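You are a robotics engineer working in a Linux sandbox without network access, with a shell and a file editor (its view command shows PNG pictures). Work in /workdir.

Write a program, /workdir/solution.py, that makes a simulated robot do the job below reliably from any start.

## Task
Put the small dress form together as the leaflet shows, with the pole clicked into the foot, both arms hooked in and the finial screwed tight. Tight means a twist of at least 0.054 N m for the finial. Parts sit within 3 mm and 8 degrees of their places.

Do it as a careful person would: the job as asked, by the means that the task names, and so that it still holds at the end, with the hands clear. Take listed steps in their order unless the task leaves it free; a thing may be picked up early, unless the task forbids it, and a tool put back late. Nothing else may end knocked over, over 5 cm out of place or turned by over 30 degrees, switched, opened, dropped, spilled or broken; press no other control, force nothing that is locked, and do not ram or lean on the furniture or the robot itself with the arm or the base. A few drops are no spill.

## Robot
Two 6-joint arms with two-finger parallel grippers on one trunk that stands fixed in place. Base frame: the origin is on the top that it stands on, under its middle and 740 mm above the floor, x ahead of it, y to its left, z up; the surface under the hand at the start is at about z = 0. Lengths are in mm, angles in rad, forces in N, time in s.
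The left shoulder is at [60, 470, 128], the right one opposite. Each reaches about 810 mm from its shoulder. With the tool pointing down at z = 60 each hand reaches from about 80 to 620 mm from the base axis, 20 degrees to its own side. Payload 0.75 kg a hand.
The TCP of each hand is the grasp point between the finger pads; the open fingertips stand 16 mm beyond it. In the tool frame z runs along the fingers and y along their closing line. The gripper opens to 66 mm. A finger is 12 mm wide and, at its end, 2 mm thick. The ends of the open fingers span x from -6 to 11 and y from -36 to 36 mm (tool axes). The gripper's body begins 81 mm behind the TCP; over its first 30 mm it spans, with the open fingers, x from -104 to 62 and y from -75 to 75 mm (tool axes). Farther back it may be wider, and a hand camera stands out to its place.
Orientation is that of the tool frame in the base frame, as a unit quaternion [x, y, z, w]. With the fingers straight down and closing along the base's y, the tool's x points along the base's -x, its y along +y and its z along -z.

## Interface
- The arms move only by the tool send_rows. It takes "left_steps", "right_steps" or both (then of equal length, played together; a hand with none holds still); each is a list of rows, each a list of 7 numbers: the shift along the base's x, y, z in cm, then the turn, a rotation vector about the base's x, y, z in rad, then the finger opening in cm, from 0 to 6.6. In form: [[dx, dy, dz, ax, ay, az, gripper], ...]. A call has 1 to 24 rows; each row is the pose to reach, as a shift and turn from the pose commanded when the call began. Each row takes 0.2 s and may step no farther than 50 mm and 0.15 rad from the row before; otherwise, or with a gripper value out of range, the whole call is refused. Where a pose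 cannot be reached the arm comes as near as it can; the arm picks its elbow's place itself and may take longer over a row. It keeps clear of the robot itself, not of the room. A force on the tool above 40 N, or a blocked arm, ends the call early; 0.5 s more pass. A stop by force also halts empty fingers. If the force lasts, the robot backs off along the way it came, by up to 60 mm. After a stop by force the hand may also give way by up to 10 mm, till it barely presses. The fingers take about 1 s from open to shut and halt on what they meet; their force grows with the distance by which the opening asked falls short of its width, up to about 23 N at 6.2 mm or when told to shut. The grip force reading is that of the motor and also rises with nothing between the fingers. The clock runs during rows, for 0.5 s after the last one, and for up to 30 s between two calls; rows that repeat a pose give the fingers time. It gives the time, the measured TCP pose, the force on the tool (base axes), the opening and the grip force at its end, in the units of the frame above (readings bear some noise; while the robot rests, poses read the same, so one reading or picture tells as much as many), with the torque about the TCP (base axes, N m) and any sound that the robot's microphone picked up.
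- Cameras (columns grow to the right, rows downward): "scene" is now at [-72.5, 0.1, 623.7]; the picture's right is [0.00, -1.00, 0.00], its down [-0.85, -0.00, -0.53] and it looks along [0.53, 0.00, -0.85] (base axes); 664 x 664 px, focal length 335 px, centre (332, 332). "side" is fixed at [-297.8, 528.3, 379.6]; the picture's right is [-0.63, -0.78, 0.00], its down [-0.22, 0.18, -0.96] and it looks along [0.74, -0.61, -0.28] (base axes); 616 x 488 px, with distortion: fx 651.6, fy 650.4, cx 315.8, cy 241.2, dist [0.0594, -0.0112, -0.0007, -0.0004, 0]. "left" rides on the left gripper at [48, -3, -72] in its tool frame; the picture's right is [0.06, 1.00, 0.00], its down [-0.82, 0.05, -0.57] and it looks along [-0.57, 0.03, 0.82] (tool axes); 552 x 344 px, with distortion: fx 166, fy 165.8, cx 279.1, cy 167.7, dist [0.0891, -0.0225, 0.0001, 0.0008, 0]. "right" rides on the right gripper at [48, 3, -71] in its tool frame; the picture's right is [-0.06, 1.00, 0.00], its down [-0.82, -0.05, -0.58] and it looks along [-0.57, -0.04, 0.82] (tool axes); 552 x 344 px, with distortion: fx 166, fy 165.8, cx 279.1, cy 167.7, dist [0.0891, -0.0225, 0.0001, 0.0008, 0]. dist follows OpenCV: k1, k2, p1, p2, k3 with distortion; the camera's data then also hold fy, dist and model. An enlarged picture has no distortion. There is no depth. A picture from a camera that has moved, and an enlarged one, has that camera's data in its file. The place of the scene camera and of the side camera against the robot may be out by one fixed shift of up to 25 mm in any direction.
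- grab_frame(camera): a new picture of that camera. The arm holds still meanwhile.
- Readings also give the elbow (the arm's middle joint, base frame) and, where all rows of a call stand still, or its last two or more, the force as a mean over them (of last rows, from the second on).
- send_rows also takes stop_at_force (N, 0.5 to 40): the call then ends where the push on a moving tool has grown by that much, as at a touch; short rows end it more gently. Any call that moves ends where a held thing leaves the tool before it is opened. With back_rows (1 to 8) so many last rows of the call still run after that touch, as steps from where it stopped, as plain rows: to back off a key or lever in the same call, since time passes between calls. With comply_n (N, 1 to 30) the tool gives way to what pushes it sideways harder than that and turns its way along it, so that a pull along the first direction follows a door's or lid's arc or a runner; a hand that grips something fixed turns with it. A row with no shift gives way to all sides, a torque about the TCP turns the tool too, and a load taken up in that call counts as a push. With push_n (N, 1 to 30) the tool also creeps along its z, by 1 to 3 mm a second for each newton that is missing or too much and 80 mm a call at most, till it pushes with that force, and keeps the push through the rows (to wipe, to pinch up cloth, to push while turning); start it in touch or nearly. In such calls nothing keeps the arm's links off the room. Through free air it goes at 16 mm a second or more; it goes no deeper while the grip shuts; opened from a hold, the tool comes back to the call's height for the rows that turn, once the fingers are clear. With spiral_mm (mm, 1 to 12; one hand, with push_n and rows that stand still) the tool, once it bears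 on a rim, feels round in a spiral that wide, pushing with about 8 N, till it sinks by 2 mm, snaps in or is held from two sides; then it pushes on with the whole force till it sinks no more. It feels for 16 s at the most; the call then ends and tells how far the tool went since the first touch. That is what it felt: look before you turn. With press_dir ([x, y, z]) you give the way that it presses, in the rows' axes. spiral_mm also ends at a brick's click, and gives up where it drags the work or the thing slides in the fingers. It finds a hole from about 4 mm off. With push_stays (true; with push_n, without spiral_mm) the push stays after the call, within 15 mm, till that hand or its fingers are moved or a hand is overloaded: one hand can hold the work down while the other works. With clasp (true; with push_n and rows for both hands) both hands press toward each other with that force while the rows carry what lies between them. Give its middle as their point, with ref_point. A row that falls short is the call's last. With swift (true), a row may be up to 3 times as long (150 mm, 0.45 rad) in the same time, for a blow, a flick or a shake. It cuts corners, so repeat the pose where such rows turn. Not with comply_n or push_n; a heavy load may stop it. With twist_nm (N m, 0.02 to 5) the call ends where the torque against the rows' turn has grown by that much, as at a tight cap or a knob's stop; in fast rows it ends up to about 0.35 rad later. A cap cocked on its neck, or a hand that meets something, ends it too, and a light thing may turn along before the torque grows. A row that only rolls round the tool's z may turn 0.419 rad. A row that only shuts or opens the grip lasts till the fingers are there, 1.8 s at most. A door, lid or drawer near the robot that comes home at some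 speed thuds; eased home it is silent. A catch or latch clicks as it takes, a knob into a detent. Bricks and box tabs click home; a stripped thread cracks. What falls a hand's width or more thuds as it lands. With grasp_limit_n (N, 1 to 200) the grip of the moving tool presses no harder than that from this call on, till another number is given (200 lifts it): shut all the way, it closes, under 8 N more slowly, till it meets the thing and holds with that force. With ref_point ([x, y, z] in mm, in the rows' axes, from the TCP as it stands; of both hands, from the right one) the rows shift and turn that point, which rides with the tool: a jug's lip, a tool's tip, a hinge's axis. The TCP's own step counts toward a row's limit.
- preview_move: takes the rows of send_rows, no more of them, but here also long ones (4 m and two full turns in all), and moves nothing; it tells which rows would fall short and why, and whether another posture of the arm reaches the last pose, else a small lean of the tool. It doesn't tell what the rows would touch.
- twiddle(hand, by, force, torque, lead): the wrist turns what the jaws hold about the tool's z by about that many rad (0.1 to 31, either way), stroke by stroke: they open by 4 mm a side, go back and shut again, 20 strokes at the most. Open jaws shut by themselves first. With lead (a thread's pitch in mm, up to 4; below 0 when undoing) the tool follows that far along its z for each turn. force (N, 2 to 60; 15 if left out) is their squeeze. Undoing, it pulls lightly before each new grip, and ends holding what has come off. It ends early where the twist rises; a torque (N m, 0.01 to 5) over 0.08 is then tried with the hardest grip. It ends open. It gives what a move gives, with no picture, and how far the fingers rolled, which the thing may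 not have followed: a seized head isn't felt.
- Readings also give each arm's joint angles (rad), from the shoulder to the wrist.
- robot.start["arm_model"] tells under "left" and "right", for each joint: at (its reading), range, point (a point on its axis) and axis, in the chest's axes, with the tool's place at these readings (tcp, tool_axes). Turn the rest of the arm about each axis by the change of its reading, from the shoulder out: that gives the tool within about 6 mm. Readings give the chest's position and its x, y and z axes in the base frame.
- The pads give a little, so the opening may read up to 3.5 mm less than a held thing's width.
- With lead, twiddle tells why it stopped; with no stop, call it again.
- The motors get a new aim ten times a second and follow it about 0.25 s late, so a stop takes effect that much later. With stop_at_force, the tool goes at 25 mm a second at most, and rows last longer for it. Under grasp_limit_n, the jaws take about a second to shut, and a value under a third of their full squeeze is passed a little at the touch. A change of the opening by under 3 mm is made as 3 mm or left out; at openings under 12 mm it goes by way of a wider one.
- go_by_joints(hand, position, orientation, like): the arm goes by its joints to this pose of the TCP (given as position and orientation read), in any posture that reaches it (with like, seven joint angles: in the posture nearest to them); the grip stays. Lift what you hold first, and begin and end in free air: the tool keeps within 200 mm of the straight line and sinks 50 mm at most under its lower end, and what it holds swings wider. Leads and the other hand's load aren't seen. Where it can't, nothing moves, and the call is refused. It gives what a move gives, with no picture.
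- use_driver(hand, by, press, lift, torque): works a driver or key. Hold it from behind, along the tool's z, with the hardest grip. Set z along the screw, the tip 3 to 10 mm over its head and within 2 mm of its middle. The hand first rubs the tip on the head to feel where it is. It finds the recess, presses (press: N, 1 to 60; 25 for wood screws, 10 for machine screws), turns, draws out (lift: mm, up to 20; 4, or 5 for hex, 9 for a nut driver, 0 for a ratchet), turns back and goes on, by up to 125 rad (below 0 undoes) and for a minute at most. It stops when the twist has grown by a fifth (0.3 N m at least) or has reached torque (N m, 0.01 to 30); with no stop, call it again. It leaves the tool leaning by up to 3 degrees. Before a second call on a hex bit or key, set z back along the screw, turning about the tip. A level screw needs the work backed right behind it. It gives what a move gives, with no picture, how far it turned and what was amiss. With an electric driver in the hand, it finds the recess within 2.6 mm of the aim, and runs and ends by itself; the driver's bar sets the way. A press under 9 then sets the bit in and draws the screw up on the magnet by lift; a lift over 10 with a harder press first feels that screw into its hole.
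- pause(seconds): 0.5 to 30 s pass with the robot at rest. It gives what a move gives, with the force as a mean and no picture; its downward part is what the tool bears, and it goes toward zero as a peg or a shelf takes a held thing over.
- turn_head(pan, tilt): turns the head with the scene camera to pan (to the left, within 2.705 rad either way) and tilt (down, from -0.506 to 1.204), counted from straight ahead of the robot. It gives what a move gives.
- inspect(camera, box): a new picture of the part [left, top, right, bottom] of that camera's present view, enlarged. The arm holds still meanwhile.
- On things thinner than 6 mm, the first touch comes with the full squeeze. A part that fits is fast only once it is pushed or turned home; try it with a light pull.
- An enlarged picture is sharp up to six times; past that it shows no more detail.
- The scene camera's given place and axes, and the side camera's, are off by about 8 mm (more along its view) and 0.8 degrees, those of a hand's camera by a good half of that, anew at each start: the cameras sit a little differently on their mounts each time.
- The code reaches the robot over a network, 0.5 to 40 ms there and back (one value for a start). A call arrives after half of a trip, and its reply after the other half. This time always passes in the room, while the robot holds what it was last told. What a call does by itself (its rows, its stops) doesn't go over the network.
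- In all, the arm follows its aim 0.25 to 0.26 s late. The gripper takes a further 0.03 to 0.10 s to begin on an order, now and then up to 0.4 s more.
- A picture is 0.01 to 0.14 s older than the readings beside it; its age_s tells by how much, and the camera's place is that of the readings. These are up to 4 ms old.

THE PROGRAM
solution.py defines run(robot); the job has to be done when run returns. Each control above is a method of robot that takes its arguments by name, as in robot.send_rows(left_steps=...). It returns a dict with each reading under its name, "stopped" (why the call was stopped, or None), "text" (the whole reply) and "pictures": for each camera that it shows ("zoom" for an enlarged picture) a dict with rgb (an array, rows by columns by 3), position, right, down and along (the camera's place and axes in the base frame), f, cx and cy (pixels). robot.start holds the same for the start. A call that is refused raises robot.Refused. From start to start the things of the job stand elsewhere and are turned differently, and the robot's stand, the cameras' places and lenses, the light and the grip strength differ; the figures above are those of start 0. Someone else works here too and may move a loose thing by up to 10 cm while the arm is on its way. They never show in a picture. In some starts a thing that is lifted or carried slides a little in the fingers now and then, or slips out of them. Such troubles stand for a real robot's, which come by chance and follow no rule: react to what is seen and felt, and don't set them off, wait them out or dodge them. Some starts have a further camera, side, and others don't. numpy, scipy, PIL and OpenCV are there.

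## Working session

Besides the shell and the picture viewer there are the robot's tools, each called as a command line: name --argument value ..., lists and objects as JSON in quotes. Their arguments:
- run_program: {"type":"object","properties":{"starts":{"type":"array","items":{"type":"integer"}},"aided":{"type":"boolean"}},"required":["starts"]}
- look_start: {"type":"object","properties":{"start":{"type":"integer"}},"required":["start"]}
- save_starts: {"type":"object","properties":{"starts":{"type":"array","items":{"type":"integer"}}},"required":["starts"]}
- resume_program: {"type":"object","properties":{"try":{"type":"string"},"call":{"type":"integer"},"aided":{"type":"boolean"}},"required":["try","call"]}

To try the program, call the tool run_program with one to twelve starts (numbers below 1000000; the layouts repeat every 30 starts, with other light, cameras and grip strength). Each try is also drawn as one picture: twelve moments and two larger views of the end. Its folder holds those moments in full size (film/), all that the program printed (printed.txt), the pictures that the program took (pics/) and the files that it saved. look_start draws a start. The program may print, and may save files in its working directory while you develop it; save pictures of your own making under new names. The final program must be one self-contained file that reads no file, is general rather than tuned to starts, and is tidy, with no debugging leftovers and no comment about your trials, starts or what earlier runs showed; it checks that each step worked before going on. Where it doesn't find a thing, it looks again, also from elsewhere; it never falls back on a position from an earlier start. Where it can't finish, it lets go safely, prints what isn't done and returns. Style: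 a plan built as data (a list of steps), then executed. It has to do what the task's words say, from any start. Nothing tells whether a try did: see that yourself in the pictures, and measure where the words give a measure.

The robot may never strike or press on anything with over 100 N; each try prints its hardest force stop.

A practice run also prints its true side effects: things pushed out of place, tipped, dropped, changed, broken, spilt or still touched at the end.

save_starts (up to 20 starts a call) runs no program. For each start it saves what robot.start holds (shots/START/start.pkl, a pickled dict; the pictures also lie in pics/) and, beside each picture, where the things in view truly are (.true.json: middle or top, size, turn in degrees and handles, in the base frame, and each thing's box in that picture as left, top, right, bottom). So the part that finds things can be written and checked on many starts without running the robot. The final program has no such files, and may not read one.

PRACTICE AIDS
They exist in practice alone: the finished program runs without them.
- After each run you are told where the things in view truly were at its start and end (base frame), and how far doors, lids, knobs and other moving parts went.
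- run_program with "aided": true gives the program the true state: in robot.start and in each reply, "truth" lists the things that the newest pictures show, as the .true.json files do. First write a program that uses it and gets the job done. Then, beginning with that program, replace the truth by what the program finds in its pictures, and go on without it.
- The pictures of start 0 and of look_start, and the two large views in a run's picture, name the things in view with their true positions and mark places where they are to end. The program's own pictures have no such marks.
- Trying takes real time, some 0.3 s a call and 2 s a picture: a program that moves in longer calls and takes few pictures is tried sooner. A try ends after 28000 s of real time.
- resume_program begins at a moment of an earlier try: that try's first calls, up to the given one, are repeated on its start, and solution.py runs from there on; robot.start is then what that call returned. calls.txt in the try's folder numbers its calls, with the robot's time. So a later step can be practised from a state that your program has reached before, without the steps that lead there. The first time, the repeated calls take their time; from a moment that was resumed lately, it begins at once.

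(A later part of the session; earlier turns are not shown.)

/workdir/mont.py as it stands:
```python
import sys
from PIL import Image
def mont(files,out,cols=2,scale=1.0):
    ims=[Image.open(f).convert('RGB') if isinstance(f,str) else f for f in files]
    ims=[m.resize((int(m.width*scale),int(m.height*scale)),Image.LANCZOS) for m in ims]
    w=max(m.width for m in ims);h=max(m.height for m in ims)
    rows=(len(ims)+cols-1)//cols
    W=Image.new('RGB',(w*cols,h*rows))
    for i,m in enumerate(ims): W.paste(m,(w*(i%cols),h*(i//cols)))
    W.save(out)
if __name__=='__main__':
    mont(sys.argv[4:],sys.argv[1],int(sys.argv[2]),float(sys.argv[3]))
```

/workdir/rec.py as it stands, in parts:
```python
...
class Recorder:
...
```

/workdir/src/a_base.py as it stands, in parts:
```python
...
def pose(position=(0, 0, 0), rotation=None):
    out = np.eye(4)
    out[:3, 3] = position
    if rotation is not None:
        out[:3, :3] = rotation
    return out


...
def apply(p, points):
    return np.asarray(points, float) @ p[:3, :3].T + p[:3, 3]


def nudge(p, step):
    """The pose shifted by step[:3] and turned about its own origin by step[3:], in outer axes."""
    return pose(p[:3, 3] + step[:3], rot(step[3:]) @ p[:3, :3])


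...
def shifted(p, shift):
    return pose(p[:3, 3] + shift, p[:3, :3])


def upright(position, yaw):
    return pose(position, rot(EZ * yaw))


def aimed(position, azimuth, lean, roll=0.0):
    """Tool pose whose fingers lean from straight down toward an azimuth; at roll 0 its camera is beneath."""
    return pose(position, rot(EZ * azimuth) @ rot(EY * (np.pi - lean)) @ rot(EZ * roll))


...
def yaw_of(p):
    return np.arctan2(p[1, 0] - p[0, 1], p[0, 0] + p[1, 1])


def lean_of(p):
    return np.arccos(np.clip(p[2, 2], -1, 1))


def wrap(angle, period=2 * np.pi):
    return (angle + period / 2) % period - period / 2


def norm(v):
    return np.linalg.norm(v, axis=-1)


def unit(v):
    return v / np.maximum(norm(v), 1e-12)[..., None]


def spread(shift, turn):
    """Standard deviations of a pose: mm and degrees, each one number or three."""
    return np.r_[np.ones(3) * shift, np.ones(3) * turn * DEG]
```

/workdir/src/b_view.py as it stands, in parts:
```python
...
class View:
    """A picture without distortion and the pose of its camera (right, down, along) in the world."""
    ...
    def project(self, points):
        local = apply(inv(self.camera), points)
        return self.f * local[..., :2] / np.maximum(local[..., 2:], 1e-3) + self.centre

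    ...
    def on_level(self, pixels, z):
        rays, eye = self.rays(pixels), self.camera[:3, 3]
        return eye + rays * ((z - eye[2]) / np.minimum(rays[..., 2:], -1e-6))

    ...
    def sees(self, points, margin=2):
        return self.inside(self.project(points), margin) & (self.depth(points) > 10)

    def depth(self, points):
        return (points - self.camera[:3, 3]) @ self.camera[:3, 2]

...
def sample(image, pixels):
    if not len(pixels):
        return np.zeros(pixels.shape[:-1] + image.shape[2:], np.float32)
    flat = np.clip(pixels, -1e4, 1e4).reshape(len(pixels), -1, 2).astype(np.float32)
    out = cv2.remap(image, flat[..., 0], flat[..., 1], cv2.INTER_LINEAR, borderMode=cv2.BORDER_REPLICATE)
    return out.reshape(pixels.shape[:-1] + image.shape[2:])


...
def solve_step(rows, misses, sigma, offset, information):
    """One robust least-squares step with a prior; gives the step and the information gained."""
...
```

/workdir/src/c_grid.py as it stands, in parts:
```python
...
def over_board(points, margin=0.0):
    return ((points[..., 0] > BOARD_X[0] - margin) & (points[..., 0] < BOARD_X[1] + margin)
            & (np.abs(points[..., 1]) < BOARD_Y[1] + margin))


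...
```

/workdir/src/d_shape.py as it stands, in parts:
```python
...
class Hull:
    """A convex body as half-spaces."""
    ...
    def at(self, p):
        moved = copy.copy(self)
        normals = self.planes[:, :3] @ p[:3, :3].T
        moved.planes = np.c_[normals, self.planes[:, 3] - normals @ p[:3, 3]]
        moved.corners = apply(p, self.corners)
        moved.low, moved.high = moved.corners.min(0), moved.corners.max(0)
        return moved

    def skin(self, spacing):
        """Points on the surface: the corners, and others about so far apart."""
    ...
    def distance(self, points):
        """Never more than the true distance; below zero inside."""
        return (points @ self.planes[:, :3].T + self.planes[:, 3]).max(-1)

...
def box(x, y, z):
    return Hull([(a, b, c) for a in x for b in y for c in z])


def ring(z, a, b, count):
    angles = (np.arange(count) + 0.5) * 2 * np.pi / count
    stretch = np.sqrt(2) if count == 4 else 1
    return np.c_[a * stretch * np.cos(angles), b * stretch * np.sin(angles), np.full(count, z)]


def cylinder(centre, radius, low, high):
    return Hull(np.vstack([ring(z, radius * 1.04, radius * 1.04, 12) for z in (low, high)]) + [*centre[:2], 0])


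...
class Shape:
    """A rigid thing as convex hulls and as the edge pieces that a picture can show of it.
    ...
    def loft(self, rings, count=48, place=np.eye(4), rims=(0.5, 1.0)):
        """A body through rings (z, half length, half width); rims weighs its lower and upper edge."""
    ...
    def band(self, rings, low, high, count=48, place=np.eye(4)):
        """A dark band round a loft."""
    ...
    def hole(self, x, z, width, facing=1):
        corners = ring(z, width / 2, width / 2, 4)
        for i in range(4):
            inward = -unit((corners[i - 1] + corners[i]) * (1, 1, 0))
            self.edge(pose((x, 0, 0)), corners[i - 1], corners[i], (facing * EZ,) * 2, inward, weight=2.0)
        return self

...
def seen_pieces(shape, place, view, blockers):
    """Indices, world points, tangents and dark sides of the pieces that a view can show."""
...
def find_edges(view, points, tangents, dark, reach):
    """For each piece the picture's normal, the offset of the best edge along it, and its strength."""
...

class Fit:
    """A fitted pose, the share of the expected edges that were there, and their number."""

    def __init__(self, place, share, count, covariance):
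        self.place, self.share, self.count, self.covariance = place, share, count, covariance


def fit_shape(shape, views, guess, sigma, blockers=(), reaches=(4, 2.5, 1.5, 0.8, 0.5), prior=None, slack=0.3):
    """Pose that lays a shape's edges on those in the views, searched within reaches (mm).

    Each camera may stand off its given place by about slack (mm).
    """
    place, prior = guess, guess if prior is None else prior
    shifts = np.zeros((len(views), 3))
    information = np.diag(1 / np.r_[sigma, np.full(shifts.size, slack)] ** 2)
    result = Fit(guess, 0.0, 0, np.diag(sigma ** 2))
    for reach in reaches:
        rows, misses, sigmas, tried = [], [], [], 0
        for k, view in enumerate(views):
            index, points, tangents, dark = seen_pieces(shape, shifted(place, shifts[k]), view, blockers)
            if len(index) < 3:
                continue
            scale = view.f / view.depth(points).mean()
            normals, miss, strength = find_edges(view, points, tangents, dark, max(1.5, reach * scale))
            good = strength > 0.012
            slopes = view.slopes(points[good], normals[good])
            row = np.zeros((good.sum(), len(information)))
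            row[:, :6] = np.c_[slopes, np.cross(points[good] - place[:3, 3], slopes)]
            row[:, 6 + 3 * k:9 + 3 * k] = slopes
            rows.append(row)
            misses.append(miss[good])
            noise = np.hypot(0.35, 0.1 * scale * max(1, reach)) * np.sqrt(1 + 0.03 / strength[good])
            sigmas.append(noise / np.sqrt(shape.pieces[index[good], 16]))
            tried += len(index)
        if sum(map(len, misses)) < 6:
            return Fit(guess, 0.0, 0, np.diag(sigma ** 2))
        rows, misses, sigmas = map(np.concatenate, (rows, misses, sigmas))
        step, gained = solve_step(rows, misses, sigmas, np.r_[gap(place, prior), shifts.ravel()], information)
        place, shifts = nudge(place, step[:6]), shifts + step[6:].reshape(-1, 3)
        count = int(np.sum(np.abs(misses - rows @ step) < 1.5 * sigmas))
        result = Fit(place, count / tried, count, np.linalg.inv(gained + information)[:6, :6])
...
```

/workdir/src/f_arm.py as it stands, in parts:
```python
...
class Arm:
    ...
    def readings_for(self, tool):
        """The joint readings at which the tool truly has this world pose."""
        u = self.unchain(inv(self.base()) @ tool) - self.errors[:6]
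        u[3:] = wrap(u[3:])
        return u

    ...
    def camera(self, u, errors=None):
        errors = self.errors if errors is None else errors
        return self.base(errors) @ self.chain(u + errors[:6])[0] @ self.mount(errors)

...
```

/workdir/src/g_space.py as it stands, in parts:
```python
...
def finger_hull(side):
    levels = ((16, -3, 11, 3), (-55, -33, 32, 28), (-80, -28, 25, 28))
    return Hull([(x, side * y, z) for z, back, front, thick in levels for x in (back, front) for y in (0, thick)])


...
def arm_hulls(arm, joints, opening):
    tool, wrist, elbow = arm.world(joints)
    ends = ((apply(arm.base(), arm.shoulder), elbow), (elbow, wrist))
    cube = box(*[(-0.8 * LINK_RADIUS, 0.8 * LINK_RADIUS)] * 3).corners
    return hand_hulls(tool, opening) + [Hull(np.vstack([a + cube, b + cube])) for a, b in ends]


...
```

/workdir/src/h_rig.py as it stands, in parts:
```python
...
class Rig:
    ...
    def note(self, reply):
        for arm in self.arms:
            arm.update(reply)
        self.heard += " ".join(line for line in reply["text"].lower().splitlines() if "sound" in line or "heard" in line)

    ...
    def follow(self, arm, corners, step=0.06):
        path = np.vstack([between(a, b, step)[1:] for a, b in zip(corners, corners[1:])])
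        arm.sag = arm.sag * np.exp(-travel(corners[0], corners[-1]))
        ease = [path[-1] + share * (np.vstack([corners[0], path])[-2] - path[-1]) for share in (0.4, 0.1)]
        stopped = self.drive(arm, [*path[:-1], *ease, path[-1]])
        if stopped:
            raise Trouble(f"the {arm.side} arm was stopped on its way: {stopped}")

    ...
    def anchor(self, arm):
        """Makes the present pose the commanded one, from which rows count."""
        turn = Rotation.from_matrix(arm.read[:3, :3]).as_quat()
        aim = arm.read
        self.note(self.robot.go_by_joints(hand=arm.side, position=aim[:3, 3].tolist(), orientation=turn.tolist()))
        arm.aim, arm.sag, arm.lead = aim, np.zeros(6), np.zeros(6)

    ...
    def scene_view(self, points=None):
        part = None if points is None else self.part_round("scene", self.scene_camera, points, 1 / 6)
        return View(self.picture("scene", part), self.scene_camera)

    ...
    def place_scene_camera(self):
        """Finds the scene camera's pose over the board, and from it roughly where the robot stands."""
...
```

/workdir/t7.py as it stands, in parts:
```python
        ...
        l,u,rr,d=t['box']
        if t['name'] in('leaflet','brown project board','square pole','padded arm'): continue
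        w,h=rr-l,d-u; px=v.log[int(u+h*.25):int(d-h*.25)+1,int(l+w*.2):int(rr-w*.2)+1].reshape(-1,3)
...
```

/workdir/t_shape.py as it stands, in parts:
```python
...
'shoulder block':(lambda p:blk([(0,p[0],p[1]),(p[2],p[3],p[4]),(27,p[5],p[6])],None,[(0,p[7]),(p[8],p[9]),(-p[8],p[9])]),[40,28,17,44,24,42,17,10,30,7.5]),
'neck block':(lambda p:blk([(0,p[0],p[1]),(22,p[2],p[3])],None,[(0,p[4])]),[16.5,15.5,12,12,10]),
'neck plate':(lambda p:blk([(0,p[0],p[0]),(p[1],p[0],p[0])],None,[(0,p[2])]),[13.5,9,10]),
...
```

```bash
cd /workdir && python - <<'E'
s=open('src/g_space.py').read()
s=s.replace("levels = ((16, -3, 11, 3), (-55, -33, 32, 28), (-80, -28, 25, 28))","levels = ((17, -2.5, 9, 2.5), (-52, -14, 32, 24), (-80, -12, 28, 24))")
open('src/g_space.py','w').write(s)
s=open('src/d_shape.py').read()
i=s.index('class Fit:')
s=s[:i]+'''class Fit:
    """A fitted pose, the share of the expected edges that were there, their number, and the pose's spread."""

    def __init__(self, place, share, count, sigma):
        self.place, self.share, self.count, self.sigma = place, share, count, sigma


def fit_shapes(bodies, views, blockers=(), reaches=(4, 2.5, 1.5, 0.8, 0.5), slack=0.3):
    """Poses that lay the edges of bodies (shape, guess, sigma) on those in the views, within reaches (mm).

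    Each camera may stand off its given place by about slack (mm).
    """
    places, shifts, first_shift = [guess for _, guess, _ in bodies], np.zeros((len(views), 3)), 6 * len(bodies)
    sigma = np.r_[np.concatenate([body[2] for body in bodies]), np.repeat(slack * np.ones(len(views)), 3)]
    information = np.diag(sigma ** -2.0)
    for reach in reaches:
        rows, misses, noises, owners, tried = [np.zeros((0, len(sigma)))], [[]], [[]], [[]], np.zeros(len(bodies))
        hulls = [[hull.at(place) for hull in body[0].hulls] for body, place in zip(bodies, places)]
        for b, (shape, _, _) in enumerate(bodies):
            hiding = [*blockers, *(hull for k, some in enumerate(hulls) if k != b for hull in some)]
            for k, view in enumerate(views):
                index, points, tangents, dark = seen_pieces(shape, shifted(places[b], shifts[k]), view, hiding)
                if len(index) < 3:
                    continue
                scale = view.f / view.depth(points)
                normals, miss, strength = find_edges(view, points, tangents, dark, max(1.5, reach * scale.mean()))
                good = strength > 0.012
                slopes = view.slopes(points[good], normals[good])
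                row = np.zeros((good.sum(), len(sigma)))
                row[:, 6 * b:6 * b + 6] = np.c_[slopes, np.cross(points[good] - places[b][:3, 3], slopes)]
                row[:, first_shift + 3 * k:first_shift + 3 * k + 3] = slopes
                noise = np.hypot(0.35, 0.12 * scale[good] * max(1, reach)) * np.sqrt(1 + 0.03 / strength[good])
                rows.append(row)
                misses.append(miss[good])
                noises.append(noise / np.sqrt(shape.pieces[index[good], 16]))
                owners.append(np.full(good.sum(), b))
                tried[b] += len(index)
        rows, misses, noises, owners = map(np.concatenate, (rows, misses, noises, owners))
        offset = np.r_[np.concatenate([gap(place, body[1]) for body, place in zip(bodies, places)]), shifts.ravel()]
        step, gained = solve_step(rows, misses, noises, offset, information)
        places = [nudge(place, step[6 * b:6 * b + 6]) for b, place in enumerate(places)]
        shifts = shifts + step[first_shift:].reshape(-1, 3)
    counts = np.bincount(owners[np.abs(misses - rows @ step) < 1.5 * noises].astype(int), minlength=len(bodies))
    left = np.sqrt(np.diag(np.linalg.inv(gained + information)))
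    return [Fit(place, counts[b] / max(tried[b], 1), counts[b], left[6 * b:6 * b + 6]) for b, place in enumerate(places)]
'''
open('src/d_shape.py','w').write(s)
E
cat > src/e_parts.py <<'E'
# ---------------------------------------------------------------- the parts of the kit

HOLE = 9.6
POLE_LENGTH, STUD_LENGTH, SOCKET_TOP = 228.0, 11.0, 45.0
ARM_HOLE, PEG_LENGTH, LIMB_OFFSET = 31.0, 16.0, 24.4
HOLDER = pose((105, 135, BOARD_TOP))
TINTS = {"cream": (0.5, -0.09, 0.05), "wood": (-0.4, 0.22, 0.22), "brass": (-0.25, 0.12, 0.61),
         "black": (-0.42, -0.11, -0.1), "board": (0, 0, 0)}
FLIPPED, ON_SIDE = pose(rotation=rot(EX * np.pi)), pose(rotation=rot(EX * np.pi / 2))
PADS = ((3.5, 4), (3.5, 9), (6, 13), (0.5, 13))


class Grip:
    """Where the tool is in a part's own frame, how wide the part is there, and how poor a hold that is."""

    def __init__(self, tool, width, cost):
        self.tool, self.width, self.cost = tool, width, cost
        self.opening = min(66.0, width + 10)


def grips_round(point, closing, width, cost, pads=PADS):
    """Grips that close along one line on a point, coming from all round it."""
    across = unit(np.cross(closing, EZ if abs(closing[2]) < 0.9 else EX))
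    for angle in np.arange(0, 360, 7.5) * DEG:
        along = rot(closing * angle) @ np.cross(closing, across)
        for side in (closing, -closing):
            frame = pose(point, np.c_[np.cross(side, along), side, along])
            for rank, (x, z) in enumerate(pads):
                yield Grip(frame @ pose((-x, 0, -z)), width, cost + 0.4 * rank)


class Part:
    """A part of the kit: its shape, its colour, the turns that leave it alike, and where it is now."""

    def __init__(self, name, shape, tint, fold, contacts, rests=(FLIPPED, ON_SIDE), pads=PADS):
        self.name, self.shape, self.tint, self.fold = name, shape, tint, fold
        self.contacts, self.pads, self.rests = contacts, pads, [np.eye(4), *rests]
        self.skin = np.vstack([hull.skin(6) for hull in shape.hulls])
        self.middle = (self.skin.min(0) + self.skin.max(0)) / 2
        self.place, self.fitted = None, False

    def hulls(self, place=None):
        return [hull.at(self.place if place is None else place) for hull in self.shape.hulls]

    def centre(self):
        return apply(self.place, self.middle)

    def turns(self):
        return [upright((0, 0, 0), 2 * np.pi * k / self.fold) for k in range(self.fold)]

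    def grips(self):
        return [grip for contact in self.contacts for grip in grips_round(*contact, self.pads)]


def bearing(degrees):
    return rot(EZ * degrees * DEG) @ EX


def block(name, tint, rings, heights, band=None, holes=(), pads=PADS):
    """A part with a square hole that slides down the pole; its long axis is x."""
    shape = Shape().loft(rings).hole(0, rings[-1][0], HOLE).hole(0, 0, HOLE, -1)
    for x in holes:
        shape.hole(x, rings[-1][0], 6.6)
    if band:
        shape.band(rings, *band)
    z, a, b = np.array(rings, float).T
    ways = (90,) if a.max() > 30 else (90, 0) if a.max() > b.max() else range(0, 180, 30)
    contacts = [(EZ * h, bearing(way), 2 * (a if way == 0 else b).max(), 0.3 * rank)
                for rank, h in enumerate(heights) for way in ways]
    part = Part(name, shape, tint, 2 if a.max() > b.max() else 4, contacts, pads=pads)
    part.height = z[-1]
    return part


def foot():
    disc = [(0, 65, 65), (8.8, 66, 66), (11, 65, 65), (12, 40, 40)]
    shape = Shape().loft(disc, 96, rims=(0.5, 0)).loft([(12, 14, 14), (SOCKET_TOP, 14, 14)], 4, rims=(0, 1))
    return Part("foot", shape.hole(0, SOCKET_TOP, HOLE), "black", 4, [], rests=())


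def pole():
    top = POLE_LENGTH - STUD_LENGTH
    shape = Shape().loft([(0, 4.5, 4.5), (top - 1.6, 4.5, 4.5), (top, 3.2, 3.2)], 4)
    shape.loft([(top, 2.8, 2.8), (POLE_LENGTH - 1.6, 2.8, 2.8), (POLE_LENGTH, 1.9, 1.9)], 12, rims=(0, 0.5))
    contacts = [(EZ * h, way, 9.0, abs(h - 100) / 60) for h in (70, 100, 130, 165, 195) for way in (EX, EY)]
    return Part("pole", shape, None, 4, contacts, rests=(ON_SIDE,), pads=PADS[:3])


def padded_arm():
    """Its origin is where the peg leaves the bracket; the limb hangs down at -x."""
    limb = [(-103, 3.7, 3.7), (-99, 6.7, 6.7), (-29, 9.3, 9.3), (3, 9.5, 9.5), (8, 5.3, 5.3)]
    beside = pose(-EX * LIMB_OFFSET)
    shape = Shape().loft(limb, 24, beside, rims=(0.5, 0)).band(limb, -90, -86, 24, beside)
    shape.loft([(-27, 8, 4), (7, 8, 4), (9.3, 6, 2.5)], 16, pose(EZ * 4, np.c_[EY, EZ, EX]), rims=(0, 0))
    shape.loft([(-PEG_LENGTH, 2, 2), (1 - PEG_LENGTH, 3, 3), (0, 3, 3)], 4, rims=(0, 0))
    contacts = [(np.array([-LIMB_OFFSET, 0, z]), bearing(way), width, cost + 0.3 * (way % 90 > 0))
                for z, width, cost in ((-8, 19, 0), (-35, 18, 0), (-60, 16, 0.3), (-82, 15, 0.6))
                for way in (0, 20, 90, 160)]
    return Part("padded arm", shape, "cream", 1, contacts, rests=(ON_SIDE, inv(ON_SIDE)), pads=PADS[:2])


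def finial():
    rings = [(0, 9.5, 9.5), (5, 12.6, 12.6), (12, 13.5, 13.5), (19, 11.5, 11.5), (25, 4, 4)]
    contacts = [(EZ * 12, bearing(way), 27.0, 0) for way in range(0, 180, 30)]
    return Part("finial", Shape().loft(rings, 24, rims=(0.5, 0)), "wood", 12, contacts, pads=PADS[1:])


def kit():
    return {
        "foot": foot(), "pole": pole(), "first arm": padded_arm(), "second arm": padded_arm(), "finial": finial(),
        "stem": block("wooden stem", "wood", [(0, 13, 13), (12, 16, 16), (30, 12, 12)], (13, 16)),
        "hip": block("hip block", "cream", [(0, 41, 28), (20, 42, 29), (38, 39, 27)], (20, 24), (18.6, 20.9)),
        "waist": block("waist block", "cream", [(0, 39, 27), (27, 31, 22)], (15, 18), (22.5, 24.8)),
        "chest": block("chest block", "cream", [(0, 31, 22), (34, 40, 28)], (24, 27), (24, 26.5)),
        "shoulder": block("shoulder block", "cream", [(0, 40, 28), (16, 44, 23), (27, 43, 16)], (15, 18),
                          holes=(ARM_HOLE, -ARM_HOLE)),
        "neck": block("neck block", "cream", [(0, 16.5, 15.5), (22, 12, 12)], (12, 15)),
        "plate": block("neck plate", "brass", [(0, 13.5, 13.5), (9, 13.5, 13.5)], (6.5, 7.5), pads=PADS[2:]),
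    }
E
cat > src/i_find.py <<'E'
# ---------------------------------------------------------------- finding the parts

MAP_X, MAP_Y, MAP_STEP = (-440, 200), (-470, 470), 2.0
BINS = 8


def floor_under(points):
    return BOARD_TOP * over_board(points)


def rested(part, place, way=EZ):
    """The pose moved along a way till the part just lies on the board or the table."""
    for _ in range(2):
        points = apply(place, part.skin)
        place = shifted(place, way / way[2] * (floor_under(points) - points[:, 2]).max())
    return place


def tint_of(colours, board):
    red, green, blue = np.moveaxis(colours - board, -1, 0)
    return np.stack([(red + green + blue) / 3, red - green, green - blue], -1)


def map_points(z):
    x, y = np.meshgrid(np.arange(*MAP_X, MAP_STEP), np.arange(*MAP_Y, MAP_STEP), indexing="ij")
    return np.stack([x, y, np.full_like(x, z)], -1)


def odd_spots(views, hulls):
    """Places on the board and the table that differ from their surroundings and are not hidden by the hulls."""
    points = map_points(BOARD_TOP + 8)
    top, seen, hidden = np.zeros(points.shape, np.float32), np.zeros(points.shape[:2], bool), False
    for view in views:
        here = view.sees(points)
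        top[here], seen = sample(view.log, view.project(points))[here], seen | here
    coarse = np.clip((top - 2.5) * 80, 0, 255).astype(np.uint8)
    odd = norm(coarse.astype(np.float32) - cv2.medianBlur(coarse, 71)) / 80 > 0.3
    hidden = np.zeros(odd.shape, np.uint8)
    for hull in hulls:
        shade = views[0].on_level(views[0].project(hull.corners), points[0, 0, 2])
        outline = cv2.convexHull(((shade[:, 1::-1] - points[0, 0, 1::-1]) / MAP_STEP).astype(np.int32))
        cv2.fillConvexPoly(hidden, outline, 1)
    odd &= seen & (cv2.dilate(hidden, np.ones((5, 5), np.uint8)) == 0)
    solid = cv2.morphologyEx(odd.astype(np.uint8), cv2.MORPH_OPEN, np.ones((3, 3), np.uint8))
    solid = cv2.morphologyEx(solid, cv2.MORPH_CLOSE, np.ones((7, 7), np.uint8))
    count, labels = cv2.connectedComponents(solid)
    spots = []
    for label in range(1, count):
        cells = points[labels == label]
        groups = int(np.ceil(np.ptp(cells, axis=0).max() / 125 * max(1, len(cells) / 2200)))
        if groups <= 3:
            order = np.argsort(cells[:, np.argmax(np.ptp(cells, axis=0))])
            spots += [(chunk.mean(0), len(cells) * MAP_STEP ** 2) for chunk in np.array_split(cells[order], 2 * groups - 1)]
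    return spots


def edge_maps(view):
    """For each of a few directions, how clear an edge of that direction lies at or beside each pixel."""
    down, right = np.gradient(view.log, axis=(0, 1))
    maps = []
    for angle in np.arange(BINS) * np.pi / BINS:
        across = norm(np.cos(angle) * right + np.sin(angle) * down)
        along = norm(np.cos(angle) * down - np.sin(angle) * right)
        clear = np.clip((across - 1.5 * along) / 0.08, 0, 1).astype(np.float32)
        maps.append(cv2.GaussianBlur(cv2.dilate(clear, np.ones((3, 3), np.uint8)), (0, 0), 1.0))
    return np.array(maps)


def slide_over(view, maps, shape, place, blockers, reach):
    """Slides a shape's edges over the picture; gives the best match and the pose, on the same level, that has it."""
    index, points, tangents, _ = seen_pieces(shape, place, view, blockers)
    if len(index) < 12:
        return 0.0, place
    some = slice(None, None, 1 + len(index) // 120)
    pixels, _, normals = view.frame(points[some], tangents[some])
    bins = np.round(np.arctan2(normals[:, 1], normals[:, 0]) / np.pi * BINS).astype(int) % BINS
    wide = int(reach * view.f / view.depth(points).mean() / 2)
    ticks = 2 * np.arange(-wide, wide + 1)
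    columns, rows = (np.clip(np.round(pixels[:, k, None]).astype(int) + ticks, 0, view.size[k] - 1) for k in (0, 1))
    weights = shape.pieces[index[some], 16]
    scores = np.tensordot(weights, maps[bins[:, None, None], rows[:, :, None], columns[:, None, :]], 1) / weights.sum()
    row, column = np.unravel_index(np.argmax(scores), scores.shape)
    middle = points.mean(0)
    moved = view.on_level(view.project(middle) + (ticks[column], ticks[row]), middle[2])
    return scores.max(), shifted(place, moved - middle)


def hunch(view, maps, part, spot, rest, blockers):
    """The best match of a part that lies in a given way somewhere near a spot."""
    period = 2 * np.pi / (part.fold if abs(rest[2, 2]) > 0.5 else min(part.fold, 1))
    size = norm(np.ptp(part.skin, axis=0)[:2] if abs(rest[2, 2]) > 0.5 else np.ptp(part.skin, axis=0))
    guesses = []
    for yaw in np.arange(0, period - 1e-6, np.clip(7 / size, 2 * DEG, 15 * DEG)):
        place = upright(spot, yaw) @ rest @ pose(-part.middle)
        place = rested(part, place, unit(view.camera[:3, 3] - spot))
        guesses.append(slide_over(view, maps, part.shape, place, blockers, 24))
    return max(guesses, key=lambda guess: guess[0])


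def fit_lying(part, guess, views, blockers, tilt, reaches=(4, 2.5, 1.5, 0.8, 0.5)):
    """Fits a part that lies on the floor, leaning from the guess by about tilt degrees."""
    way = unit(views[0].camera[:3, 3] - guess[:3, 3])
    for some in (reaches[:-2], reaches[-3:]):
        guess = rested(part, guess, way)
        fit = fit_shapes([(part.shape, guess, spread([4, 4, 0.3 + tilt / 4], [tilt, tilt, 8]))], views, blockers, some)[0]
        guess = fit.place
    return fit


def shows_tint(part, place, view, board, blockers):
    points = seen_pieces(part.shape, place, view, blockers)[1]
    if part.tint is None or len(points) < 5:
        return True
    inner = np.array([(hull.low + hull.high) / 2 for hull in part.hulls(place)])
    inner = inner[np.argmin(norm(points[:, None] - inner), 1)]
    tint = tint_of(np.median(sample(view.log, view.project(0.7 * points + 0.3 * inner)), 0), board)
    return min(TINTS, key=lambda name: norm((tint - TINTS[name]) * (0.4, 1, 1))) == part.tint
E
cat > src/j_bench.py <<'E'
# ---------------------------------------------------------------- what is where

class Bench:
    """The parts and the other things on the table, as last seen."""

    def __init__(self, rig):
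        self.rig, self.parts = rig, kit()
        self.board_colour = None
        self.fixed = []

    def furnish(self):
        """Notes what stands about: holder, leaflet, the robot's own mast and feet, and the cloth."""
        base = self.rig.arms[0].first_base
        leaflet = Hull([(x, y, z) for x, z in ((153, 0), (355, 0), (355, 277), (240, 277)) for y in (-214, 214)])
        mast = Hull(np.vstack([ring(0, 56, 56, 8), ring(80, 56, 56, 8), ring(714, 45, 45, 8) - 162 * EX]))
        feet = [cylinder(arm.shoulder, radius, 0, top) for arm in self.rig.arms for radius, top in ((108, 22), (72, 75))]
        self.fixed = [box((-14, 14), (-14, 14), (0, 28)).at(HOLDER), leaflet] + [h.at(base) for h in [mast] + feet]
        view = self.rig.scene_view()
        board = np.array([(x, y, BOARD_TOP) for x in range(-150, 100, 10) for y in range(-330, 330, 10)])
        self.board_colour = np.median(sample(view.log, view.project(board)), 0)
        table = np.array([(x, y, 30.0) for x in range(-300, 400, 8) for y in range(-700, 700, 8) if abs(y) > 330])
        tint = tint_of(sample(view.log, view.project(table)), self.board_colour)
        red = view.sees(table) & (tint[:, 1] > 0.3) & (tint[:, 2] < 0.05)
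        for side in (1, -1):
            cloth = table[red & (side * table[:, 1] > 0)]
            if len(cloth) > 40:
                self.fixed.append(Hull(np.vstack([cloth - 30 * EZ, cloth + 45 * EZ])))

    def hulls(self, without=(), arms=()):
        parts = [part for part in self.parts.values() if part.place is not None and part not in without]
        return (self.fixed + [hull for part in parts for hull in part.hulls()]
                + [hull for arm in arms for hull in arm_hulls(arm, arm.joints, arm.opening)])

    def blockers(self, *parts):
        return self.hulls(parts, self.rig.arms)

    def find_pole_in_holder(self):
        part = self.parts["pole"]
        view = self.rig.scene_view(apply(HOLDER, part.skin))
        maps, blockers = edge_maps(view), self.blockers(part)
        leans = np.arange(-4, 4.1, 0.5) * DEG
        guesses = [slide_over(view, maps, part.shape, nudge(HOLDER, np.r_[0, 0, 0, a, b, 0]), blockers, 2)
                   for a in leans for b in leans[::2]]
        guess = max(guesses, key=lambda g: g[0])[1]
        fit = fit_shapes([(part.shape, guess, spread([0.7, 0.7, 0.3], 2))], [view], blockers, (2, 1.5, 0.8, 0.5))[0]
        if fit.share > 0.4:
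            part.place = fit.place
        return fit

    def search(self):
        """Looks over the whole table for the parts that have no place."""
        corners = [[(x, y, 0) for x in xs for y in ys] for xs in ((MAP_X[0], -110), (-130, MAP_X[1]))
                   for ys in ((MAP_Y[0], 10), (-10, MAP_Y[1]))]
        views = [self.rig.scene_view(np.array(some)) for some in corners]
        maps, closer = [edge_maps(view) for view in views], []
        for unusual in (False, True):
            missing = [part for part in self.parts.values() if part.place is None]
            if not missing:
                return
            blockers, found = self.blockers(), []
            for spot, area in odd_spots(views, blockers):
                k = np.argmin([np.abs(view.project(spot) - view.size / 2).max() for view in views])
                guesses = []
                for part in {part.name: part for part in missing}.values():
                    first = part.rests[1:] if part.name in ("pole", "padded arm") else part.rests[:1]
                    if area < 0.25 * np.prod(np.sort(np.ptp(part.skin, axis=0))[:2]) and part.name != "neck block":
                        continue
                    for rest in (part.rests if unusual and len(first) == 1 else first):
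                        score, place = hunch(views[k], maps[k], part, spot, rest, blockers)
                        if score > 0.3 and shows_tint(part, place, views[k], self.board_colour, blockers):
                            guesses.append((score, part, place))
                for score, part, place in guesses:
                    if unusual or score > 0.75 * max(guess[0] for guess in guesses):
                        found.append((self.verify(part, place, closer, blockers, unusual), part.name))
            self.found = found
            for fit, name in sorted(found, key=lambda f: -f[0].share * f[0].count ** 0.1):
                part = next((p for p in missing if p.name == name and p.place is None), None)
                if part and fit.share > (0.5 if unusual else 0.6) and not self.taken(apply(fit.place, part.skin)):
                    part.place = fit.place

    def taken(self, points):
        return any(np.mean(hull.distance(points) < 2) > 0.15 for hull in self.hulls())

    def verify(self, part, guess, closer, blockers, unusual):
        """Fits a guess in an enlarged picture, flat on the floor and, if that is poor, leaning."""
        points = apply(guess, part.skin)
        view = next((view for view in closer if view.sees(points, 25).all()), None)
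        if view is None:
            view = self.rig.scene_view(np.vstack([points - 12, points + 12]))
            closer.append(view)
        fits = [fit_lying(part, guess, [view], blockers, 3 if part.name == "padded arm" else 0.3)]
        on_rim = 0 < over_board(points, -4).mean() and over_board(points, 4).mean() < 1
        if (on_rim or unusual) and fits[0].share < 0.85:
            turns = [EX * 0] + [bearing(way) * 20 * DEG for way in range(0, 360, 60)]
            for turn in turns:
                leaning = nudge(guess @ pose(part.middle), np.r_[0, 0, 0, turn]) @ pose(-part.middle)
                fits.append(fit_lying(part, leaning, [view], blockers, 10, (5, 4, 2.5, 1.5, 0.8, 0.5)))
                fits[-1].share -= 0.05
        return max(fits, key=lambda fit: fit.share)
E
cat > devc.py <<'E'
# dev helpers on top of lib (exec after lib)
from rec import *
def truth_place(t,foot):
    return np.array(t['centre'])-foot
def foot_of(robot): return np.array([t for t in robot.start['truth'] if 'foot' in t['name']][0]['centre'])*(1,1,0)
def park(rig):
    for arm in rig.arms:
        u=arm.joints.copy(); u[1]-=.25
        rig.follow(arm,[arm.joints,u,arm.readings_for(aimed((230,arm.sign*400,330),0,0))]); rig.anchor(arm); arm.park=arm.joints
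    rig.note(rig.robot.turn_head(pan=0.0,tilt=1.0)); rig.place_scene_camera()
def check(bench,truth,foot):
    out=[]
    for k,p in bench.parts.items():
        T=[t for t in truth if p.name in t['name']]
        if p.place is None: out.append(k+' MISSING'); continue
        if not T: out.append(k+' ?'); continue
        t=min(T,key=lambda t:norm(t['centre']-foot-p.centre())); e=p.centre()-(t['centre']-foot)
        dy=wrap(yaw_of(p.place)-t['yaw']*DEG,2*np.pi/p.fold)/DEG if k!='finial' and 'arm' not in k else 0
        dt=lean_of(p.place)/DEG-t['tilt']
        if norm(e)>1.6 or abs(dy)>2 or abs(dt)>3: out.append('%s %s yaw %.0f tilt %.0f/%d'%(k,e.round(1),dy,lean_of(p.place)/DEG,t['tilt']))
    return out
def pack(v): return dict(rgb=v.rgb.astype(np.uint8),f=v.f,cx=v.centre[0]+.5,cy=v.centre[1]+.5),v.camera
E
cat > exp5.py <<'E'
exec(open('/workdir/lib.py').read()); exec(open('/workdir/devc.py').read())
def run(robot):
    if not isinstance(robot,Replay): robot=Recorder(robot)
    rig=Rig(robot); park(rig); foot=foot_of(robot); V=[]
    bench=Bench(rig); bench.furnish()
    V.append(pack(rig.scene_view())); V.append(pack(rig.scene_view(apply(HOLDER,bench.parts['pole'].skin))))
    for xs in ((MAP_X[0], -110), (-130, MAP_X[1])):
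        for ys in ((MAP_Y[0], 10), (-10, MAP_Y[1])): V.append(pack(rig.scene_view(np.array([(x, y, 0) for x in xs for y in ys]))))
    tr=robot.last['truth'] if 'truth' in robot.last else robot.start['truth']
    for t in robot.start['truth']:
        if t['name'] not in('leaflet','brown project board','square pole'):
            c=t['centre']-foot
            if not any(View(*v).sees(box(*[(x-45,x+45) for x in c[:2]],(0,40)).corners,20).all() for v in V[6:]): V.append(pack(rig.scene_view(c[None])))
    pickle.dump((V,robot.start['truth'],foot,[a.joints for a in rig.arms],rig.arms[0].first_base),open('v.pkl','wb'))
E
cp exp5.py solution.py; python -c "
exec(open('lib.py').read())
t=time.time(); K=kit(); print(time.time()-t,{k:(len(p.shape.pieces),len(p.skin),len(p.grips())) for k,p in K.items()},time.time()-t)"
```

```text
0.5714709758758545 {'foot': (2128, 1061, 0), 'pole': (476, 184, 2880), 'first arm': (1540, 372, 3072), 'second arm': (1540, 372, 3072), 'finial': (384, 116, 1728), 'stem': (752, 136, 4608), 'hip': (1216, 453, 768), 'waist': (848, 309, 768), 'chest': (1024, 349, 768), 'shoulder': (874, 348, 768), 'neck': (560, 101, 1536), 'plate': (320, 56, 2304)} 0.9109170436859131
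```

run_program --starts '[1,7,12,21,25,29]' --aided true

```text
start 1: the program crashed; ended at 0 s after 1 calls; force stops 0; side effects: none; picture: runs/015_start1/film.png
truly, at the start (base frame, mm): wooden stem middle [270.0, -188.0, 24.0], turned 33.0 degrees; hip block middle [284.0, 227.0, 28.0], turned 135.0 degrees; waist block middle [446.0, -238.0, 23.0], turned 169.0 degrees; chest block middle [326.0, -289.0, 26.0], turned 31.0 degrees; shoulder block middle [401.0, 274.0, 23.0], turned 47.0 degrees; neck block middle [147.0, 59.0, 11.0], turned 163.0 degrees; neck plate middle [390.0, 95.0, 14.0], turned -105.0 degrees; padded arm middle [280.0, -42.0, 17.0], turned 0.0 degrees; padded arm middle [466.0, -38.0, 17.0], turned -180.0 degrees; square pole middle [485.0, 95.0, 123.0], turned -90.0 degrees; finial middle [438.0, 135.0, 22.0], turned -141.0 degrees; dress form foot middle [380.0, -40.0, 32.0], turned -90.0 degrees; brown project board middle [470.0, -40.0, 19.0], turned -90.0 degrees; leaflet middle [634.0, -40.0, 142.0], turned -90.0 degrees
truly, at the end (base frame, mm): wooden stem middle [270.0, -188.0, 24.0], turned 33.0 degrees; hip block middle [284.0, 227.0, 28.0], turned 135.0 degrees; waist block middle [446.0, -238.0, 23.0], turned 169.0 degrees; chest block middle [326.0, -289.0, 26.0], turned 31.0 degrees; shoulder block middle [401.0, 274.0, 23.0], turned 47.0 degrees; neck block middle [147.0, 59.0, 11.0], turned 163.0 degrees; neck plate middle [390.0, 95.0, 14.0], turned -105.0 degrees; padded arm middle [280.0, -42.0, 17.0], turned 0.0 degrees; padded arm middle [466.0, -38.0, 17.0], turned -180.0 degrees; square pole middle [485.0, 95.0, 123.0], turned -90.0 degrees; finial middle [438.0, 135.0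, 22.0], turned -141.0 degrees; dress form foot middle [380.0, -40.0, 32.0], turned -90.0 degrees; brown project board middle [470.0, -40.0, 19.0], turned -90.0 degrees; leaflet middle [634.0, -40.0, 142.0], turned -90.0 degrees
Traceback (most recent call last):
  File "solution.py", line 4, in run
    rig=Rig(robot); park(rig); foot=foot_of(robot); V=[]
                    ~~~~^^^^^
  File "<string>", line 9, in park
  File "/workdir/src/h_rig.py", line 55, in follow
    stopped = self.drive(arm, [*path[:-1], *ease, path[-1]])
  File "/workdir/src/h_rig.py", line 46, in drive
    stopped = self.send(arm, aims, **options)
  File "/workdir/src/h_rig.py", line 30, in send
    reply = self.robot.send_rows(**{arm.side + "_steps": rows}, **options)
  File "/workdir/rec.py", line 12, in call
    try: r=getattr(s._r,name)(**k)
           ~~~~~~~~~~~~~~~~~~^^^^^
Refused: 6.609999999999999 is not a number from 0 to 6.6

start 7: the program ran to its end; ended at 17 s after 27 calls; force stops 0; side effects: none; picture: runs/015_start7/film.png
truly, at the start (base frame, mm): wooden stem middle [276.0, -53.0, 24.0], turned -175.0 degrees; hip block middle [390.0, 320.0, 28.0], turned 6.0 degrees; waist block middle [475.0, -160.0, 23.0], turned -102.0 degrees; chest block middle [351.0, -207.0, 26.0], turned 113.0 degrees; shoulder block middle [370.0, 185.0, 23.0], turned -6.0 degrees; neck block middle [224.0, 229.0, 20.0], turned 9.0 degrees; neck plate middle [451.0, -61.0, 14.0], turned 175.0 degrees; padded arm middle [280.0, 58.0, 17.0], turned 0.0 degrees; padded arm middle [466.0, 62.0, 17.0], turned -180.0 degrees; square pole middle [485.0, 195.0, 123.0], turned -90.0 degrees; finial middle [466.0, -255.0, 22.0], turned -61.0 degrees; dress form foot middle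 [380.0, 60.0, 32.0], turned -90.0 degrees; brown project board middle [470.0, 60.0, 19.0], turned -90.0 degrees; leaflet middle [634.0, 60.0, 142.0], turned -90.0 degrees
truly, at the end (base frame, mm): wooden stem middle [276.0, -53.0, 24.0], turned -175.0 degrees; hip block middle [390.0, 320.0, 28.0], turned 6.0 degrees; waist block middle [475.0, -160.0, 23.0], turned -102.0 degrees; chest block middle [351.0, -207.0, 26.0], turned 113.0 degrees; shoulder block middle [370.0, 185.0, 23.0], turned -6.0 degrees; neck block middle [224.0, 229.0, 20.0], turned 9.0 degrees; neck plate middle [451.0, -61.0, 14.0], turned 175.0 degrees; padded arm middle [280.0, 58.0, 17.0], turned 0.0 degrees; padded arm middle [466.0, 62.0, 17.0], turned -180.0 degrees; square pole middle [485.0, 195.0, 123.0], turned -90.0 degrees; finial middle [466.0, -255.0, 22.0], turned -61.0 degrees

start 12: the program ran to its end; ended at 17 s after 26 calls; force stops 0; side effects: none; picture: runs/015_start12/film.png
truly, at the start (base frame, mm): wooden stem middle [212.0, -94.0, 24.0], turned -77.0 degrees; hip block middle [238.0, 329.0, 28.0], turned 136.0 degrees; waist block middle [437.0, -143.0, 23.0], turned 105.0 degrees; chest block middle [331.0, -176.0, 26.0], turned -63.0 degrees; shoulder block middle [373.0, 304.0, 23.0], turned -97.0 degrees; neck block middle [154.0, 203.0, 18.0], turned 39.0 degrees; neck plate middle [383.0, 129.0, 14.0], turned -125.0 degrees; padded arm middle [230.0, 8.0, 17.0], turned 0.0 degrees; padded arm middle [416.0, 12.0, 17.0], turned -180.0 degrees; square pole middle [435.0, 145.0, 123.0], turned -90.0 degrees; finial middle [237.0, -205.0, 22.0], turned 88.0 degrees; dress form foot middle [330.0, 10.0, 32.0], turned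 -90.0 degrees; brown project board middle [420.0, 10.0, 19.0], turned -90.0 degrees; leaflet middle [584.0, 10.0, 142.0], turned -90.0 degrees
truly, at the end (base frame, mm): wooden stem middle [212.0, -94.0, 24.0], turned -77.0 degrees; hip block middle [238.0, 329.0, 28.0], turned 136.0 degrees; waist block middle [437.0, -143.0, 23.0], turned 105.0 degrees; chest block middle [331.0, -176.0, 26.0], turned -63.0 degrees; shoulder block middle [373.0, 304.0, 23.0], turned -97.0 degrees; neck block middle [154.0, 203.0, 18.0], turned 39.0 degrees; neck plate middle [383.0, 129.0, 14.0], turned -125.0 degrees; padded arm middle [230.0, 8.0, 17.0], turned 0.0 degrees; padded arm middle [416.0, 12.0, 17.0], turned -180.0 degrees; square pole middle [435.0, 145.0, 123.0], turned -90.0 degrees; finial middle [237.0, -205.0, 22.0], turned 88.0 degrees

start 21: the program ran to its end; ended at 15 s after 25 calls; force stops 0; side effects: none; picture: runs/015_start21/film.png
truly, at the start (base frame, mm): wooden stem middle [212.0, -110.0, 24.0], turned -176.0 degrees; hip block middle [101.0, 266.0, 27.0], turned 150.0 degrees; waist block middle [369.0, -295.0, 23.0], turned 27.0 degrees; chest block middle [188.0, -193.0, 26.0], turned -36.0 degrees; shoulder block middle [327.0, 230.0, 23.0], turned -101.0 degrees; neck block middle [120.0, 183.0, 20.0], turned 6.0 degrees; neck plate middle [355.0, -174.0, 14.0], turned 127.0 degrees; padded arm middle [180.0, 8.0, 17.0], turned 0.0 degrees; padded arm middle [366.0, 12.0, 17.0], turned -180.0 degrees; square pole middle [385.0, 145.0, 123.0], turned -90.0 degrees; finial middle [343.0, 141.0, 22.0], turned 175.0 degrees; dress form foot middle [280.0, 10.0, 32.0], turned -90.0 degrees; brown project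 board middle [370.0, 10.0, 19.0], turned -90.0 degrees; leaflet middle [534.0, 10.0, 142.0], turned -90.0 degrees
truly, at the end (base frame, mm): wooden stem middle [212.0, -110.0, 24.0], turned -176.0 degrees; hip block middle [101.0, 266.0, 27.0], turned 150.0 degrees; waist block middle [369.0, -295.0, 23.0], turned 27.0 degrees; chest block middle [188.0, -193.0, 26.0], turned -36.0 degrees; shoulder block middle [327.0, 230.0, 23.0], turned -101.0 degrees; neck block middle [120.0, 183.0, 20.0], turned 6.0 degrees; neck plate middle [355.0, -174.0, 14.0], turned 127.0 degrees; padded arm middle [180.0, 8.0, 17.0], turned 0.0 degrees; padded arm middle [366.0, 12.0, 17.0], turned -180.0 degrees; square pole middle [385.0, 145.0, 123.0], turned -90.0 degrees; finial middle [343.0, 141.0, 22.0], turned 175.0 degrees

start 25: the program ran to its end; ended at 18 s after 28 calls; force stops 0; side effects: none; picture: runs/015_start25/film.png
truly, at the start (base frame, mm): wooden stem middle [136.0, -132.0, 24.0], turned 77.0 degrees; hip block middle [180.0, 219.0, 28.0], turned 124.0 degrees; waist block middle [410.0, -261.0, 23.0], turned -20.0 degrees; chest block middle [233.0, -304.0, 26.0], turned 175.0 degrees; shoulder block middle [293.0, 214.0, 23.0], turned 144.0 degrees; neck block middle [51.0, 152.0, 17.0], turned -63.0 degrees; neck plate middle [248.0, 125.0, 14.0], turned -54.0 degrees; padded arm middle [130.0, 8.0, 17.0], turned 0.0 degrees; padded arm middle [316.0, 12.0, 17.0], turned -180.0 degrees; square pole middle [335.0, 145.0, 123.0], turned -90.0 degrees; finial middle [294.0, -244.0, 22.0], turned 1.0 degrees; leaflet middle [484.0, 10.0, 142.0], turned -90.0 degrees; brown project board middle [320.0, 10.0, 19.0],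 turned -90.0 degrees; dress form foot middle [230.0, 10.0, 32.0], turned -90.0 degrees
truly, at the end (base frame, mm): wooden stem middle [136.0, -132.0, 24.0], turned 77.0 degrees; hip block middle [180.0, 219.0, 28.0], turned 124.0 degrees; waist block middle [410.0, -261.0, 23.0], turned -20.0 degrees; chest block middle [233.0, -304.0, 26.0], turned 175.0 degrees; shoulder block middle [293.0, 214.0, 23.0], turned 144.0 degrees; neck block middle [51.0, 152.0, 17.0], turned -63.0 degrees; neck plate middle [248.0, 125.0, 14.0], turned -54.0 degrees; padded arm middle [130.0, 8.0, 17.0], turned 0.0 degrees; padded arm middle [316.0, 12.0, 17.0], turned -180.0 degrees; square pole middle [335.0, 145.0, 123.0], turned -90.0 degrees; finial middle [294.0, -244.0, 22.0], turned 1.0 degrees

start 29: the program ran to its end; ended at 16 s after 28 calls; force stops 0; side effects: none; picture: runs/015_start29/film.png
truly, at the start (base frame, mm): wooden stem middle [140.0, -138.0, 24.0], turned 115.0 degrees; hip block middle [112.0, 288.0, 28.0], turned -134.0 degrees; waist block middle [309.0, -294.0, 23.0], turned 163.0 degrees; chest block middle [159.0, -261.0, 26.0], turned -170.0 degrees; shoulder block middle [285.0, 313.0, 23.0], turned -165.0 degrees; neck block middle [54.0, 132.0, 18.0], turned -40.0 degrees; neck plate middle [285.0, -131.0, 14.0], turned -53.0 degrees; padded arm middle [130.0, 8.0, 17.0], turned 0.0 degrees; padded arm middle [316.0, 12.0, 17.0], turned -180.0 degrees; square pole middle [331.0, 141.0, 123.0], turned -90.0 degrees; finial middle [174.0, 146.0, 22.0], turned 180.0 degrees; leaflet middle [484.0, 10.0, 142.0], turned -90.0 degrees; brown project board middle [320.0, 10.0, 19.0], turned -90.0 degrees; dress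 form foot middle [230.0, 10.0, 32.0], turned -90.0 degrees
truly, at the end (base frame, mm): wooden stem middle [140.0, -138.0, 24.0], turned 115.0 degrees; hip block middle [112.0, 288.0, 28.0], turned -134.0 degrees; waist block middle [309.0, -294.0, 23.0], turned 163.0 degrees; chest block middle [159.0, -261.0, 26.0], turned -170.0 degrees; shoulder block middle [285.0, 313.0, 23.0], turned -165.0 degrees; neck block middle [54.0, 132.0, 18.0], turned -40.0 degrees; neck plate middle [285.0, -131.0, 14.0], turned -53.0 degrees; padded arm middle [130.0, 8.0, 17.0], turned 0.0 degrees; padded arm middle [316.0, 12.0, 17.0], turned -180.0 degrees; square pole middle [331.0, 141.0, 123.0], turned -90.0 degrees; finial middle [174.0, 146.0, 22.0], turned 180.0 degrees
```

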